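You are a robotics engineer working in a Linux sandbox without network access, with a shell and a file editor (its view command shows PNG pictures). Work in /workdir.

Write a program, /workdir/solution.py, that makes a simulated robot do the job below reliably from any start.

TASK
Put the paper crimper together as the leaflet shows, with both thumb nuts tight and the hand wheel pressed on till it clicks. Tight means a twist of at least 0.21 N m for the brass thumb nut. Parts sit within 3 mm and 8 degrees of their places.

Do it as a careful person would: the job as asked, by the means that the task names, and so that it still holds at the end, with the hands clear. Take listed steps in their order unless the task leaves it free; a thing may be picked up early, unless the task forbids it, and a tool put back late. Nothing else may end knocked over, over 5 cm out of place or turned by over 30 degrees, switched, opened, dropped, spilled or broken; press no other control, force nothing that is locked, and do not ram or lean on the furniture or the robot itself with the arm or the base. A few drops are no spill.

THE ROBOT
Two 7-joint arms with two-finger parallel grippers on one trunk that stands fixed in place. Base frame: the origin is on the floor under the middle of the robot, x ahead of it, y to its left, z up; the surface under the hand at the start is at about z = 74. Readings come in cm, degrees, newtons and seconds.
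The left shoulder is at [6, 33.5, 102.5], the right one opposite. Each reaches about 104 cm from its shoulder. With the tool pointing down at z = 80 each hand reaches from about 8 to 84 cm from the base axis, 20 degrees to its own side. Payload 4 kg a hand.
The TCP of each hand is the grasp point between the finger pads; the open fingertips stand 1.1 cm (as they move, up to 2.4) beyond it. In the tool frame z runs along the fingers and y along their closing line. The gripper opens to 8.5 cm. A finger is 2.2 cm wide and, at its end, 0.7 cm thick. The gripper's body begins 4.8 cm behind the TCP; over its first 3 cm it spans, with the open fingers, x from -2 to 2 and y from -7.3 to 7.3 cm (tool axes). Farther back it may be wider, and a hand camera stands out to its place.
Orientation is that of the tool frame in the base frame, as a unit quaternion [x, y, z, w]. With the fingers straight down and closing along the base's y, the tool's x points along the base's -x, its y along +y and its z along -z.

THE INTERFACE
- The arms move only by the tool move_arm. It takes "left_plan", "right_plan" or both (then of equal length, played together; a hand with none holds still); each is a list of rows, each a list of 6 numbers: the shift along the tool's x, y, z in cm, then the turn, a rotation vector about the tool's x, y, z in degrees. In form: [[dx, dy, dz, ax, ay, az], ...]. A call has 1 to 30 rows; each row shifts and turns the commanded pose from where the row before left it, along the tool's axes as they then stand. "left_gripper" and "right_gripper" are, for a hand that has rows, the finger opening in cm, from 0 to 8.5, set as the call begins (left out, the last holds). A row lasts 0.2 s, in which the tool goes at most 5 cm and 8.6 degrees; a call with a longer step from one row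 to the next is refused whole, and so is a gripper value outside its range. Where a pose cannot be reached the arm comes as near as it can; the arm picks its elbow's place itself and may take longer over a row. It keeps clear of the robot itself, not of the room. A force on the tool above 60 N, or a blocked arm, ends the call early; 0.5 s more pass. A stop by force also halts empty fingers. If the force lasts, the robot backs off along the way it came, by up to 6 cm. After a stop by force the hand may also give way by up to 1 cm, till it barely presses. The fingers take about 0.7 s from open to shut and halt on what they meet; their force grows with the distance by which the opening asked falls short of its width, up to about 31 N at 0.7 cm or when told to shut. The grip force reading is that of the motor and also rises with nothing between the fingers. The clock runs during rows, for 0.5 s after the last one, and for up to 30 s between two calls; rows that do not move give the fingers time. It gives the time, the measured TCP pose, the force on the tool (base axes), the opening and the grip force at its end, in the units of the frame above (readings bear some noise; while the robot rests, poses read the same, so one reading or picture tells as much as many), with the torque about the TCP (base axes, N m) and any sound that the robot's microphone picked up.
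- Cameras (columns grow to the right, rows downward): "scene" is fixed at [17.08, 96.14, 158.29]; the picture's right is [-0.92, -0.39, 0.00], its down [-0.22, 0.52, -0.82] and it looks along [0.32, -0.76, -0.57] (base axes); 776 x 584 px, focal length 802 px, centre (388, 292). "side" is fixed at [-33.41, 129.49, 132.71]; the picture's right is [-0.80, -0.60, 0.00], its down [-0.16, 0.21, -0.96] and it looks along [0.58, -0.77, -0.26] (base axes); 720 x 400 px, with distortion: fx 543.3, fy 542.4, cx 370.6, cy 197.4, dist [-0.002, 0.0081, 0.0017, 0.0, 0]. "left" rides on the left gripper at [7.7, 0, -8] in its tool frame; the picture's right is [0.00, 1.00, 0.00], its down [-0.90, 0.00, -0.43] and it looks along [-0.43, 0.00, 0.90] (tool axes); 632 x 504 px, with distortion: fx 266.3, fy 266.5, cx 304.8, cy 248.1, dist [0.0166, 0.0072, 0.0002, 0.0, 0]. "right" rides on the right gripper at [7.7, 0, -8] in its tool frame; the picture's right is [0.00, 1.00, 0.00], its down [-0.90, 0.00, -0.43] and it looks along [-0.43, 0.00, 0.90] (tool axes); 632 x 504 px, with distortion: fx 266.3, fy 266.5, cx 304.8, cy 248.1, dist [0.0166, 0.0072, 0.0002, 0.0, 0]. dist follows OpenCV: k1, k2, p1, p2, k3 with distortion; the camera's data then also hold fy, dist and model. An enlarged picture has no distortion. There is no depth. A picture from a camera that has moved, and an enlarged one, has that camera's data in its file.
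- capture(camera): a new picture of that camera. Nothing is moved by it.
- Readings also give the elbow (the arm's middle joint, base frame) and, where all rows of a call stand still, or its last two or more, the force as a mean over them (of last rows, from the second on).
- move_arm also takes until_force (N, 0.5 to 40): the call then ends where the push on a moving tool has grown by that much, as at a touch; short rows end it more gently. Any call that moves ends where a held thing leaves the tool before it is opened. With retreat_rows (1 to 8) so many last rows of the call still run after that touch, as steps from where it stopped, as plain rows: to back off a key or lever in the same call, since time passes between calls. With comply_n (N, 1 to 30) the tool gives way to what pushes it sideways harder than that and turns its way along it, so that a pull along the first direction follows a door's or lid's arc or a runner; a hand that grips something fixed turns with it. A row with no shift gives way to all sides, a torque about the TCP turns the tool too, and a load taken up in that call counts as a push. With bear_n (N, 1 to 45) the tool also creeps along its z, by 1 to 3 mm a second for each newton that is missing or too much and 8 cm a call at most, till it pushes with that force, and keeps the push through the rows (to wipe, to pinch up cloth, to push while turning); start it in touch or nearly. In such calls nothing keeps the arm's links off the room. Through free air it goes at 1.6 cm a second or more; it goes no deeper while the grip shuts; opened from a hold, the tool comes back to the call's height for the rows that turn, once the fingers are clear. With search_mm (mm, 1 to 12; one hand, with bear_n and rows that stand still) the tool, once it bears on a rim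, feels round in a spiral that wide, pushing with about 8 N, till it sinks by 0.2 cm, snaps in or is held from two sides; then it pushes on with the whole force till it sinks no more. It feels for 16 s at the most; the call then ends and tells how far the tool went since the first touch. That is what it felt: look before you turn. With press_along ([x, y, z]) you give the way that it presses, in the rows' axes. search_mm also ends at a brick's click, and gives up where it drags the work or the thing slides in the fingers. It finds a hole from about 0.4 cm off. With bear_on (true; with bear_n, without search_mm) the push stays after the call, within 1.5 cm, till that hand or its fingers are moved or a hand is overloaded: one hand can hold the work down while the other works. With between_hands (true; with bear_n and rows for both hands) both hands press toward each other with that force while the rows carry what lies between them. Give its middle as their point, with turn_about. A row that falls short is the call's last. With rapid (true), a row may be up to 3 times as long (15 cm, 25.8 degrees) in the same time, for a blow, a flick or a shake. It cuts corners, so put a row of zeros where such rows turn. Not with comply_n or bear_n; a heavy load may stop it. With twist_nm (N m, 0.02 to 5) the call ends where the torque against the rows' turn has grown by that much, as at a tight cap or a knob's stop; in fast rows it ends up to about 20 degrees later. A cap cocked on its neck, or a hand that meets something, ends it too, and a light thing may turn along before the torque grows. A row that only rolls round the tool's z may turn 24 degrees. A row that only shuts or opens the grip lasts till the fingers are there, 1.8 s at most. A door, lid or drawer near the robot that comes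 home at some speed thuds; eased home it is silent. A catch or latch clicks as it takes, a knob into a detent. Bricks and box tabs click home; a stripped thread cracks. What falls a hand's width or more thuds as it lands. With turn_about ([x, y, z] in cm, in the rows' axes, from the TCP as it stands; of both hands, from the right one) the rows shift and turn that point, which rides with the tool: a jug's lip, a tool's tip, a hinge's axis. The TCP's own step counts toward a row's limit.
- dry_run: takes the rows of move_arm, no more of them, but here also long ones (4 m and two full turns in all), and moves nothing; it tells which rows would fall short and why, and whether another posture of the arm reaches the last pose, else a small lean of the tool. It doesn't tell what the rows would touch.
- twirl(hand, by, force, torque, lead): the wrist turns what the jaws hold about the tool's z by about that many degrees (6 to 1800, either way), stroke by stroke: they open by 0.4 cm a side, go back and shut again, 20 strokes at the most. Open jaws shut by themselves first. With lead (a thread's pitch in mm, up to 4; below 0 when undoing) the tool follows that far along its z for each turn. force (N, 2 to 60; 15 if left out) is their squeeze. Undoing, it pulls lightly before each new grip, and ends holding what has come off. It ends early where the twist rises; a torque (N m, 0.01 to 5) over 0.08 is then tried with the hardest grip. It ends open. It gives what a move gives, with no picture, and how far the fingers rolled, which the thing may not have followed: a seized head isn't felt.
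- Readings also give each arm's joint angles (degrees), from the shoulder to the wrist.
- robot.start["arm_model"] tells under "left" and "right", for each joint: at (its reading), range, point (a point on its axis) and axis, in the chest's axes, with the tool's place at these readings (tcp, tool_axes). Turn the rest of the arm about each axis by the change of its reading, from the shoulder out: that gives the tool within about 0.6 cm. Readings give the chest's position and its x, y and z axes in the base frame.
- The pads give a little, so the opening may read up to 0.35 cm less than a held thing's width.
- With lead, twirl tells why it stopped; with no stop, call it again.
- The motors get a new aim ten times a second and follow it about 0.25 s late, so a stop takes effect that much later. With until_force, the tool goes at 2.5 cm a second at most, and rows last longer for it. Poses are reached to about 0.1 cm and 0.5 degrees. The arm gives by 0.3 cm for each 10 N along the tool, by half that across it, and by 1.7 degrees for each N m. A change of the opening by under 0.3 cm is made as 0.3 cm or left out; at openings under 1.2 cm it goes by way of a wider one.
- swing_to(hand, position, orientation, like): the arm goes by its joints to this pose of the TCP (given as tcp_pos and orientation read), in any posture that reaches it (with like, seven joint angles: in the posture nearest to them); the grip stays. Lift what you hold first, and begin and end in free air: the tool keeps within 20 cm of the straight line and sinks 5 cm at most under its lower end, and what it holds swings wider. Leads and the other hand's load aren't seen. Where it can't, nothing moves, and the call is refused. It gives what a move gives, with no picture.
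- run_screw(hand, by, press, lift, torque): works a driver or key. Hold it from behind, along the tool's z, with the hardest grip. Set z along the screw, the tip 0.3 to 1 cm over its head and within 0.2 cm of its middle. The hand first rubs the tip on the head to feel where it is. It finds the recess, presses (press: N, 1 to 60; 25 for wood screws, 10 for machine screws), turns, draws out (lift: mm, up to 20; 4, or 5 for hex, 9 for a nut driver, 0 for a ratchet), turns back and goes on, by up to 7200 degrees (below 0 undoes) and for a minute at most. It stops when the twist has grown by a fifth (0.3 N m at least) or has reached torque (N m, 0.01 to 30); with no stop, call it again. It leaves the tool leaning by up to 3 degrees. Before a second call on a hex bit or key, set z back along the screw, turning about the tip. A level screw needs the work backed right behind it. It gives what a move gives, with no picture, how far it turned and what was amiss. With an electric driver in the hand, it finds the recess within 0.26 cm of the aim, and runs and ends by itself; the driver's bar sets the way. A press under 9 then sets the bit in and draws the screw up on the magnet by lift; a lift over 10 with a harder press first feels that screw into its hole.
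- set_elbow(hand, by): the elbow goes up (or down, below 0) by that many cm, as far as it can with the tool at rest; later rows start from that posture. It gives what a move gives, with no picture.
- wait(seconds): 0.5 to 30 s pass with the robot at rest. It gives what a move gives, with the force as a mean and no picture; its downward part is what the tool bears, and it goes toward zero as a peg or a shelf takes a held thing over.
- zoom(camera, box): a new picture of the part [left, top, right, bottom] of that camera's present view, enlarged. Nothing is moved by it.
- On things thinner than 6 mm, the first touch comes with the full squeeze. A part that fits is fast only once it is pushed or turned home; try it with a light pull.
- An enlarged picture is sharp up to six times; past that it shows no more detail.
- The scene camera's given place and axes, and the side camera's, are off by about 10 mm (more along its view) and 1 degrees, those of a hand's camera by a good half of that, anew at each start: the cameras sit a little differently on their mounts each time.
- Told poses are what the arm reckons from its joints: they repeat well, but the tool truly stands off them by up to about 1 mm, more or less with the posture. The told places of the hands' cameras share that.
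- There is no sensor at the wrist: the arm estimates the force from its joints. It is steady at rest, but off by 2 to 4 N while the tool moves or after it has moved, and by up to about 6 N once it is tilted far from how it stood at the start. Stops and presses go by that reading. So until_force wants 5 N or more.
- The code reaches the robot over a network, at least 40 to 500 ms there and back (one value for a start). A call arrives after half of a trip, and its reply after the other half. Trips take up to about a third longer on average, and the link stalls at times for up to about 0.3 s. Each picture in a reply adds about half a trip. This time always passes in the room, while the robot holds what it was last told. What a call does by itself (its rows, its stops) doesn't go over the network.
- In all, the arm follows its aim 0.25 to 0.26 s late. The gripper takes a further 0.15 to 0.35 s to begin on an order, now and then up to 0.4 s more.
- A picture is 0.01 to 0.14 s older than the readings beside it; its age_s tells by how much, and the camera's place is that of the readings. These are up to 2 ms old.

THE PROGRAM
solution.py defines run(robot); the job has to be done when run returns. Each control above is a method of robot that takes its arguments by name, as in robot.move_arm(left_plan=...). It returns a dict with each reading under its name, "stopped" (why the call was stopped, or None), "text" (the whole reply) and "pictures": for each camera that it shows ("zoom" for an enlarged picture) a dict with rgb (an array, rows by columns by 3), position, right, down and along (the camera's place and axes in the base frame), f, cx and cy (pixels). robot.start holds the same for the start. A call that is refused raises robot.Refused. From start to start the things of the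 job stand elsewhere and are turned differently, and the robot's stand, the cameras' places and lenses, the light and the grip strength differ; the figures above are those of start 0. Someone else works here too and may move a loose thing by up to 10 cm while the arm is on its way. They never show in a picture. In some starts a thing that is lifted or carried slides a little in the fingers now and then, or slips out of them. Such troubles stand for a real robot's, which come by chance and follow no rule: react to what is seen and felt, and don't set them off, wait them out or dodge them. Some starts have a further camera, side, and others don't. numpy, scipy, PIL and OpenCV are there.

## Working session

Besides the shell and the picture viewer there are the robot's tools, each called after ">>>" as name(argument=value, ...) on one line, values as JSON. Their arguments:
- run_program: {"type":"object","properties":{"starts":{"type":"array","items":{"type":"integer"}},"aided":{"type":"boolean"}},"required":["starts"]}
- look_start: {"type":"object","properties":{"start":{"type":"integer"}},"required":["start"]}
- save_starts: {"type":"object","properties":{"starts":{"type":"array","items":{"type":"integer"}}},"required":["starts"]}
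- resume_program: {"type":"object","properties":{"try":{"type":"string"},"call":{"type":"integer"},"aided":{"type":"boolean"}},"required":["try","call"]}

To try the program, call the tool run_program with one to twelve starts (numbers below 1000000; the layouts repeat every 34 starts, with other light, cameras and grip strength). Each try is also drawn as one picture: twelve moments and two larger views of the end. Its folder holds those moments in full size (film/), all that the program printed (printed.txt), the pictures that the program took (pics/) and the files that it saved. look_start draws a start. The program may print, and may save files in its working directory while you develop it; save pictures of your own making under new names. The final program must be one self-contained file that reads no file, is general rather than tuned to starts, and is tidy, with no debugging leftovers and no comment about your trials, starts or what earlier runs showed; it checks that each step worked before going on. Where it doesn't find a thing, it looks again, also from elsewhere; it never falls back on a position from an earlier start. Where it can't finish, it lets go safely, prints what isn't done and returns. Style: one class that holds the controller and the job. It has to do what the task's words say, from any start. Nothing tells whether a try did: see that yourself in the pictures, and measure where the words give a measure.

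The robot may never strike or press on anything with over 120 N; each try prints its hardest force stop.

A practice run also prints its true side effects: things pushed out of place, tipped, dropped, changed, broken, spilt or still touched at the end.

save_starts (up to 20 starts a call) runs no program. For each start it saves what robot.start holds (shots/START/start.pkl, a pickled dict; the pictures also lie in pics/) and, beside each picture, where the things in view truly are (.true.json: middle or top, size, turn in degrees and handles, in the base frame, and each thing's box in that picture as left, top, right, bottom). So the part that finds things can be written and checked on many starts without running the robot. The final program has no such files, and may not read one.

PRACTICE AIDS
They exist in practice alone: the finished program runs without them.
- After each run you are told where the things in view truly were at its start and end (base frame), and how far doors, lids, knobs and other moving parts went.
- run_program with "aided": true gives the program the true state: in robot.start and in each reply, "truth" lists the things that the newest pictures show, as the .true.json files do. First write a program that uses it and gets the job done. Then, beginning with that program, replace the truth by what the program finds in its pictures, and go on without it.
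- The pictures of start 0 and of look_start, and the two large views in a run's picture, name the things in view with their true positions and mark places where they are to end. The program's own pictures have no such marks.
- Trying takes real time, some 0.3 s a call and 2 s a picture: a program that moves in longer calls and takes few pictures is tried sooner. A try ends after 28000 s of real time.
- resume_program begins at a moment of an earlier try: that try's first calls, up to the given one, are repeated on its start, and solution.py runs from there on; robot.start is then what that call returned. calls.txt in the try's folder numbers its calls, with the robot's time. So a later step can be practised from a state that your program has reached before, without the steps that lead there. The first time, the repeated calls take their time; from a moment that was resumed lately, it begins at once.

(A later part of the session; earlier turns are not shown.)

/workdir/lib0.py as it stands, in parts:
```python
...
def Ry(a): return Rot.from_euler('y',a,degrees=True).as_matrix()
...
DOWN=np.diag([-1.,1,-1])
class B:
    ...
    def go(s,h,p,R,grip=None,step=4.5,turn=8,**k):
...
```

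>>> run_program(starts=[0])

```text
start 0: the program ran to its end; ended at 8 s after 8 calls; force stops 0; side effects: none; picture: runs/003_start0/film.png
truly, at the start (base frame, cm): wooden feed block middle [58.5, 11.5, 76.6], turned -90.0 degrees; wooden feed block middle [58.9, -31.3, 76.6], turned 105.0 degrees; purple crimping roller middle [78.8, 17.0, 76.7], turned -4.0 degrees; teal crimping roller middle [78.8, -30.1, 76.7], turned 0.0 degrees; bearing block middle [57.3, 31.1, 75.4], turned 81.0 degrees; bearing block middle [65.4, 32.3, 75.1], turned 147.0 degrees; bearing block middle [53.0, 9.1, 75.0], turned -80.0 degrees; bearing block middle [63.5, 22.2, 75.9], turned 126.0 degrees; crimper bridge middle [71.5, 17.0, 76.3], turned -90.0 degrees; brass thumb nut middle [66.1, -27.9, 75.6], turned -127.0 degrees; brass thumb nut middle [63.3, 6.4, 75.6], turned -2.0 degrees; red hand wheel middle [70.0, -37.4, 77.1], turned 0.0 degrees; crimper frame middle [64.5, -6.5, 80.4], turned -90.0 degrees; crimper project board middle [69.0, -6.5, 75.7], turned -90.0 degrees
truly, at the end (base frame, cm): wooden feed block middle [58.5, 11.5, 76.6], turned -90.0 degrees; wooden feed block middle [58.9, -31.3, 76.6], turned 105.0 degrees; purple crimping roller middle [78.8, 17.0, 76.7], turned -4.0 degrees; teal crimping roller middle [78.8, -30.1, 76.7], turned 0.0 degrees; bearing block middle [57.3, 31.1, 75.4], turned 81.0 degrees; bearing block middle [65.4, 32.3, 75.1], turned 147.0 degrees; bearing block middle [53.0, 9.1, 75.0], turned -80.0 degrees; bearing block middle [63.5, 22.2, 75.9], turned 126.0 degrees; crimper bridge middle [71.5, 17.0, 76.3], turned -90.0 degrees; brass thumb nut middle [66.1, -27.9, 75.6], turned -127.0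 degrees; brass thumb nut middle [63.3, 6.4, 75.6], turned -2.0 degrees; red hand wheel middle [70.0, -37.4, 77.1], turned 0.0 degrees; crimper frame middle [64.5, -6.5, 80.4], turned -90.0 degrees; crimper project board middle [69.0, -6.5, 75.7], turned -90.0 degrees; crimper leaflet middle [95.1, -10.2, 87.3], turned -91.0 degrees
] []
clock: 5.1
left_tcp_pos: [45.03, 34.89, 104.98]
left_orientation: [0.0, 1.0, -0.001, 0.0]
left_wrist_force: [-0.7, -1.1, 0.8]
left_torque: [0.18, -0.03, 0.13]
left_grip_width: 8.53
left_finger_force: 0.0
left_joint angles: [-33.5, 15.6, -39.7, 91.5, 10.1, 76.6, 172.5]
left_elbow: [14.68, 39.59, 143.1]
right_tcp_pos: [70.02, -6.53, 104.97]
right_orientation: [0.001, 0.977, 0.001, 0.214]
right_wrist_force: [-0.6, 0.4, 0.5]
right_torque: [-0.28, 0.22, 0.04]
right_grip_width: 8.53
right_finger_force: 0.0
right_joint angles: [6.3, 47.9, -55.8, 54.4, 56.7, 76.7, 129.5]
right_elbow: [36.79, -30.42, 131.1]
right joints allow a turn about the tool's z of: [350.0, -50.0]
chest position: [0.01, 0.0, 102.49]
chest axes: [[1.0, 0.0, 0.0], [0.0, 1.0, 0.0], [0.0, 0.0, 1.0]]
taken {'position': array([ 59.71,  -6.59, 108.98]), 'right': array([-7.0e-04,  1.0e+00,  1.7e-03]), 'down': array([ 0.6378, -0.001 ,  0.7702]), 'along': array([ 0.7702,  0.0017, -0.6378]), 'f': 266.3, 'cx': 304.8, 'cy': 248.1, 'fy': 266.5, 'dist': array([0.0166, 0.0072, 0.0002, 0.    , 0.    ]), 'model': 'radial', 'age_s': 0.1}
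1.82 times; it has an f, cx and cy of its own {'position': array([ 59.71,  -6.61, 108.98]), 'right': array([-0.0011,  1.    ,  0.0025]), 'down': array([ 0.6374, -0.0013,  0.7705]), 'along': array([ 0.7705,  0.0025, -0.6374]), 'f': 483.9, 'cx': 297.8, 'cy': 355.8, 'age_s': 0.103}
3.65 times; it has an f, cx and cy of its own {'position': array([ 59.71,  -6.61, 108.99]), 'right': array([-0.0012,  1.    ,  0.0026]), 'down': array([ 0.6373, -0.0013,  0.7706]), 'along': array([ 0.7706,  0.0026, -0.6373]), 'f': 971.4, 'cx': 568.5, 'cy': 714.4, 'age_s': 0.12}
3.65 times; it has an f, cx and cy of its own {'position': array([ 59.71,  -6.61, 108.99]), 'right': array([-0.0011,  1.    ,  0.0026]), 'down': array([ 0.6374, -0.0013,  0.7705]), 'along': array([ 0.7705,  0.0026, -0.6374]), 'f': 970.8, 'cx': -9.8, 'cy': 714.0, 'age_s': 0.103}
3.61 times; it has an f, cx and cy of its own {'position': array([ 59.71,  -6.61, 108.98]), 'right': array([-0.0011,  1.    ,  0.0026]), 'down': array([ 0.6375, -0.0013,  0.7705]), 'along': array([ 0.7705,  0.0026, -0.6375]), 'f': 961.4, 'cx': 566.1, 'cy': 209.4, 'age_s': 0.107}
3.61 times; it has an f, cx and cy of its own {'position': array([ 59.71,  -6.61, 108.98]), 'right': array([-0.0012,  1.    ,  0.0026]), 'down': array([ 0.6375, -0.0013,  0.7705]), 'along': array([ 0.7705,  0.0026, -0.6375]), 'f': 961.4, 'cx': -7.1, 'cy': 209.4, 'age_s': 0.1}
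```

```bash
cd /workdir; ls runs/003_start0/pics; head -5 runs/003_start0/printed.txt
```

```text
000_left.json
000_left.png
000_right.json
000_right.png
000_scene.json
000_scene.png
000_side.json
000_side.png
004_right.json
004_right.png
005_zoom.json
005_zoom.png
006_zoom.json
006_zoom.png
007_zoom.json
007_zoom.png
008_zoom.json
008_zoom.png
009_zoom.json
009_zoom.png
go left [ 45.  35. 105.] err [ 0.04 -0.07 -0.03] [-0.11  0.    0.  ] None [0.4, -1.5, 0.7] [-33.6, 15.7, -39.7, 91.4, 10.1, 76.6, 172.6] []
go right [ 70.   -6.5 105. ] err [ 0.02 -0.03 -0.03] [ 0.14  0.29 -0.09] None [-0.6, 0.4, 0.5] [6.3, 47.9, -55.8, 54.4, 56.7, 76.7, 129.5] []
clock: 5.1
left_tcp_pos: [45.03, 34.89, 104.98]
left_orientation: [0.0, 1.0, -0.001, 0.0]
```

View /workdir/runs/003_start0/pics/001_right.png

```text
The path /workdir/runs/003_start0/pics/001_right.png does not exist. Please provide a valid path.
```

View /workdir/runs/003_start0/pics/004_right.png

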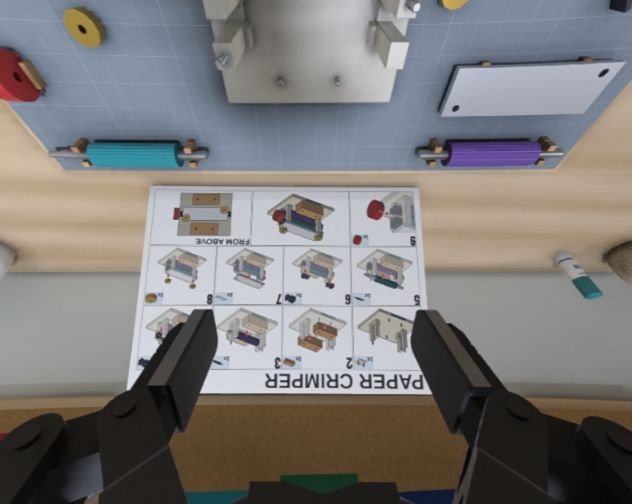

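View /workdir/runs/003_start0/pics/005_zoom.png

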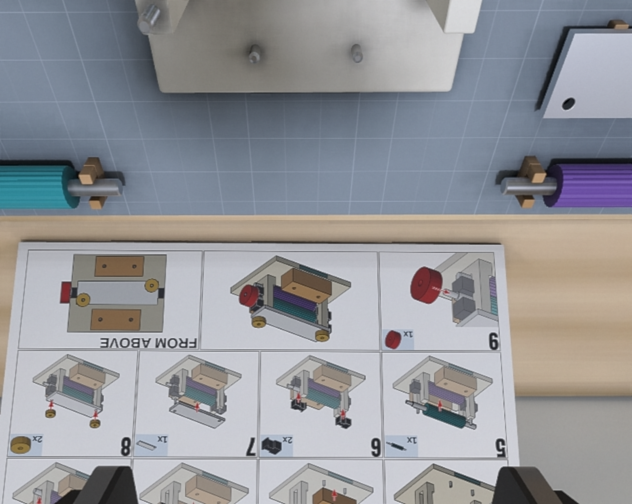

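```bash
cd /workdir; cat lib0.py > solution.py; cat >> solution.py <<'E'
from PIL import Image
def proj(c,P):
    d=np.array(P)-c['position']; z=d@c['along']
    return np.array([c['cx']+c['f']*(d@c['right'])/z,c['cy']+c['f']*(d@c['down'])/z])
def run(robot):
    b=B(robot)
    b.go('left',[45,35,105],DOWN)
    R=Ry(-55)@DOWN
    b.go('right',[80,-10,108],R,8.5)
    r=robot.capture(camera='right'); c=r['pictures']['right']
    n=0
    for z,x in ((94,99),(86.5,94.5),(78.5,89.8)):
        for y in (5,-5,-15,-25):
            u=proj(c,[x,y,z])
            r=robot.zoom(camera='right',box=[int(u[0]-53),int(u[1]-42),int(u[0]+53),int(u[1]+42)])
            Image.fromarray(r['pictures']['zoom']['rgb'][::-1,::-1]).save(f'leaf{n:02d}.png'); n+=1
E
```

```text
(no output)
```

>>> run_program(starts=[0])

```text
start 0: the program crashed; ended at 11 s after 12 calls; force stops 0; side effects: none; picture: runs/004_start0/film.png
truly, at the start (base frame, cm): wooden feed block middle [58.5, 11.5, 76.6], turned -90.0 degrees; wooden feed block middle [58.9, -31.3, 76.6], turned 105.0 degrees; purple crimping roller middle [78.8, 17.0, 76.7], turned -4.0 degrees; teal crimping roller middle [78.8, -30.1, 76.7], turned 0.0 degrees; bearing block middle [57.3, 31.1, 75.4], turned 81.0 degrees; bearing block middle [65.4, 32.3, 75.1], turned 147.0 degrees; bearing block middle [53.0, 9.1, 75.0], turned -80.0 degrees; bearing block middle [63.5, 22.2, 75.9], turned 126.0 degrees; crimper bridge middle [71.5, 17.0, 76.3], turned -90.0 degrees; brass thumb nut middle [66.1, -27.9, 75.6], turned -127.0 degrees; brass thumb nut middle [63.3, 6.4, 75.6], turned -2.0 degrees; red hand wheel middle [70.0, -37.4, 77.1], turned 0.0 degrees; crimper frame middle [64.5, -6.5, 80.4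], turned -90.0 degrees; crimper project board middle [69.0, -6.5, 75.7], turned -90.0 degrees
truly, at the end (base frame, cm): wooden feed block middle [58.5, 11.5, 76.6], turned -90.0 degrees; wooden feed block middle [58.9, -31.3, 76.6], turned 105.0 degrees; purple crimping roller middle [78.8, 17.0, 76.7], turned -4.0 degrees; teal crimping roller middle [78.8, -30.1, 76.7], turned 0.0 degrees; bearing block middle [57.3, 31.1, 75.4], turned 81.0 degrees; bearing block middle [65.4, 32.3, 75.1], turned 147.0 degrees; bearing block middle [53.0, 9.1, 75.0], turned -80.0 degrees; bearing block middle [63.5, 22.2, 75.9], turned 126.0 degrees; crimper bridge middle [71.5, 17.0, 76.3], turned -90.0 degrees; brass thumb nut middle [66.1, -27.9, 75.6], turned -127.0 degrees; brass thumb nut middle [63.3, 6.4, 75.6], turned -2.0 degrees; red hand wheel middle [70.0, -37.4, 77.1], turned 0.0 degrees; crimper leaflet middle [95.1, -10.2, 87.3], turned -91.0 degrees; crimper frame middle [64.5, -6.5, 80.4], turned -90.0 degrees; crimper project board middle [69.0, -6.5, 75.7], turned -90.0 degrees
go left [ 45.  35. 105.] err [ 0.07 -0.11  0.  ] [-0.11  0.    0.  ] None [0.5, -1.4, 0.5] [-33.5, 15.7, -39.7, 91.4, 10.2, 76.6, 172.5] []
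go right [ 80. -10. 108.] err [-0.06  0.01  0.05] [-0.3   0.23 -0.16] None [-1.2, -0.6, 1.6] [2.1, 43.1, -45.8, 73.6, 85.6, 47.4, 103.7] []
Traceback (most recent call last):
  File "solution.py", line 43, in run
    r=robot.zoom(camera='right',box=[int(u[0]-53),int(u[1]-42),int(u[0]+53),int(u[1]+42)])
Refused: -46 is not a number from 0 to 504
```

```bash
cd /workdir; ls runs/004_start0 runs/004_start0/pics
```

```text
runs/004_start0:
calls.txt
film
film.png
leaf00.png
leaf01.png
leaf02.png
leaf03.png
leaf04.png
leaf05.png
leaf06.png
leaf07.png
pics
printed.txt
solution.py

runs/004_start0/pics:
000_left.json
000_left.png
000_right.json
000_right.png
000_scene.json
000_scene.png
000_side.json
000_side.png
004_right.json
004_right.png
005_zoom.json
005_zoom.png
006_zoom.json
006_zoom.png
007_zoom.json
007_zoom.png
008_zoom.json
008_zoom.png
009_zoom.json
009_zoom.png
010_zoom.json
010_zoom.png
011_zoom.json
011_zoom.png
012_zoom.json
012_zoom.png
```

View /workdir/runs/004_start0/pics/004_right.png

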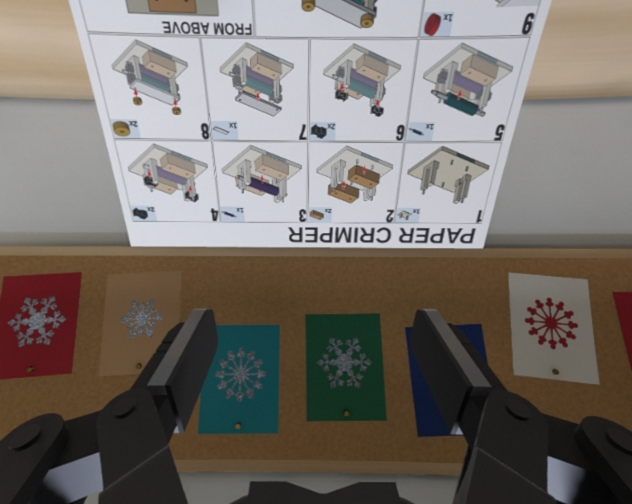

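```bash
cd /workdir; cat lib0.py > solution.py; cat >> solution.py <<'E'
from PIL import Image
def proj(c,P):
    d=np.array(P)-c['position']; z=d@c['along']
    return np.array([c['cx']+c['f']*(d@c['right'])/z,c['cy']+c['f']*(d@c['down'])/z])
def run(robot):
    b=B(robot)
    b.go('left',[45,35,105],DOWN)
    R=Ry(-38)@DOWN
    b.go('right',[82,-10,103],R,8.5)
    r=robot.capture(camera='right'); c=r['pictures']['right']
    n=0
    for z,x in ((93,98.4),(85.5,94.1),(78.5,89.8)):
        for y in (4.5,-5.3,-15,-24.7):
            u=proj(c,[x,y,z])
            u=np.clip(u,[62,50],[570,450])
            r=robot.zoom(camera='right',box=[int(u[0]-62),int(u[1]-50),int(u[0]+62),int(u[1]+50)])
            Image.fromarray(r['pictures']['zoom']['rgb'][::-1,::-1]).save(f'leaf{n:02d}.png'); n+=1
E
```

```text
(no output)
```

>>> run_program(starts=[0])

```text
start 0: the program ran to its end; ended at 14 s after 15 calls; force stops 0; side effects: none; picture: runs/005_start0/film.png
truly, at the start (base frame, cm): wooden feed block middle [58.5, 11.5, 76.6], turned -90.0 degrees; wooden feed block middle [58.9, -31.3, 76.6], turned 105.0 degrees; purple crimping roller middle [78.8, 17.0, 76.7], turned -4.0 degrees; teal crimping roller middle [78.8, -30.1, 76.7], turned 0.0 degrees; bearing block middle [57.3, 31.1, 75.4], turned 81.0 degrees; bearing block middle [65.4, 32.3, 75.1], turned 147.0 degrees; bearing block middle [53.0, 9.1, 75.0], turned -80.0 degrees; bearing block middle [63.5, 22.2, 75.9], turned 126.0 degrees; crimper bridge middle [71.5, 17.0, 76.3], turned -90.0 degrees; brass thumb nut middle [66.1, -27.9, 75.6], turned -127.0 degrees; brass thumb nut middle [63.3, 6.4, 75.6], turned -2.0 degrees; red hand wheel middle [70.0, -37.4, 77.1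], turned 0.0 degrees; crimper frame middle [64.5, -6.5, 80.4], turned -90.0 degrees; crimper project board middle [69.0, -6.5, 75.7], turned -90.0 degrees
truly, at the end (base frame, cm): wooden feed block middle [58.5, 11.5, 76.6], turned -90.0 degrees; wooden feed block middle [58.9, -31.3, 76.6], turned 105.0 degrees; purple crimping roller middle [78.8, 17.0, 76.7], turned -4.0 degrees; teal crimping roller middle [78.8, -30.1, 76.7], turned 0.0 degrees; bearing block middle [57.3, 31.1, 75.4], turned 81.0 degrees; bearing block middle [65.4, 32.3, 75.1], turned 147.0 degrees; bearing block middle [53.0, 9.1, 75.0], turned -80.0 degrees; bearing block middle [63.5, 22.2, 75.9], turned 126.0 degrees; crimper bridge middle [71.5, 17.0, 76.3], turned -90.0 degrees; brass thumb nut middle [66.1, -27.9, 75.6], turned -127.0 degrees; brass thumb nut middle [63.3, 6.4, 75.6], turned -2.0 degrees; red hand wheel middle [70.0, -37.4, 77.1], turned 0.0 degrees; crimper leaflet middle [95.1, -10.2, 87.3], turned -91.0 degrees; crimper project board middle [69.0, -6.5, 75.7], turned -90.0 degrees; crimper frame middle [64.5, -6.5, 80.4], turned -90.0 degrees
go left [ 45.  35. 105.] err [ 0.07 -0.11  0.  ] [-0.11  0.    0.  ] None [0.5, -1.4, 0.5] [-33.5, 15.7, -39.7, 91.4, 10.2, 76.6, 172.5] []
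go right [ 82. -10. 103.] err [ 0.01 -0.08  0.06] [-0.04 -0.17  0.11] None [-0.8, -0.2, 0.0] [4.4, 53.7, -50.5, 50.9, 66.2, 61.0, 131.4] []
```

```bash
cd /workdir; cat > mont.py <<'E'
import sys
from PIL import Image
def mont(files,out,cols=2,scale=1.0):
    ims=[Image.open(f).convert('RGB') for f in files]
    w=int(max(i.width for i in ims)*scale);h=int(max(i.height for i in ims)*scale)
    M=Image.new('RGB',(w*cols,h*((len(ims)+cols-1)//cols)))
    for k,i in enumerate(ims): M.paste(i.resize((int(i.width*scale),int(i.height*scale)),Image.LANCZOS),(w*(k%cols),h*(k//cols)))
    M.save(out)
if __name__=='__main__':
    mont(sys.argv[4:],sys.argv[1],int(sys.argv[2]),float(sys.argv[3]))
E
mkdir -p v; d=runs/005_start0; python3 mont.py v/l1.png 2 1 $d/leaf0[0-3].png; python3 mont.py v/l2.png 2 1 $d/leaf0[4-7].png; python3 mont.py v/l3.png 2 1 $d/leaf0[89].png $d/leaf1*.png
```

```text
(no output)
```

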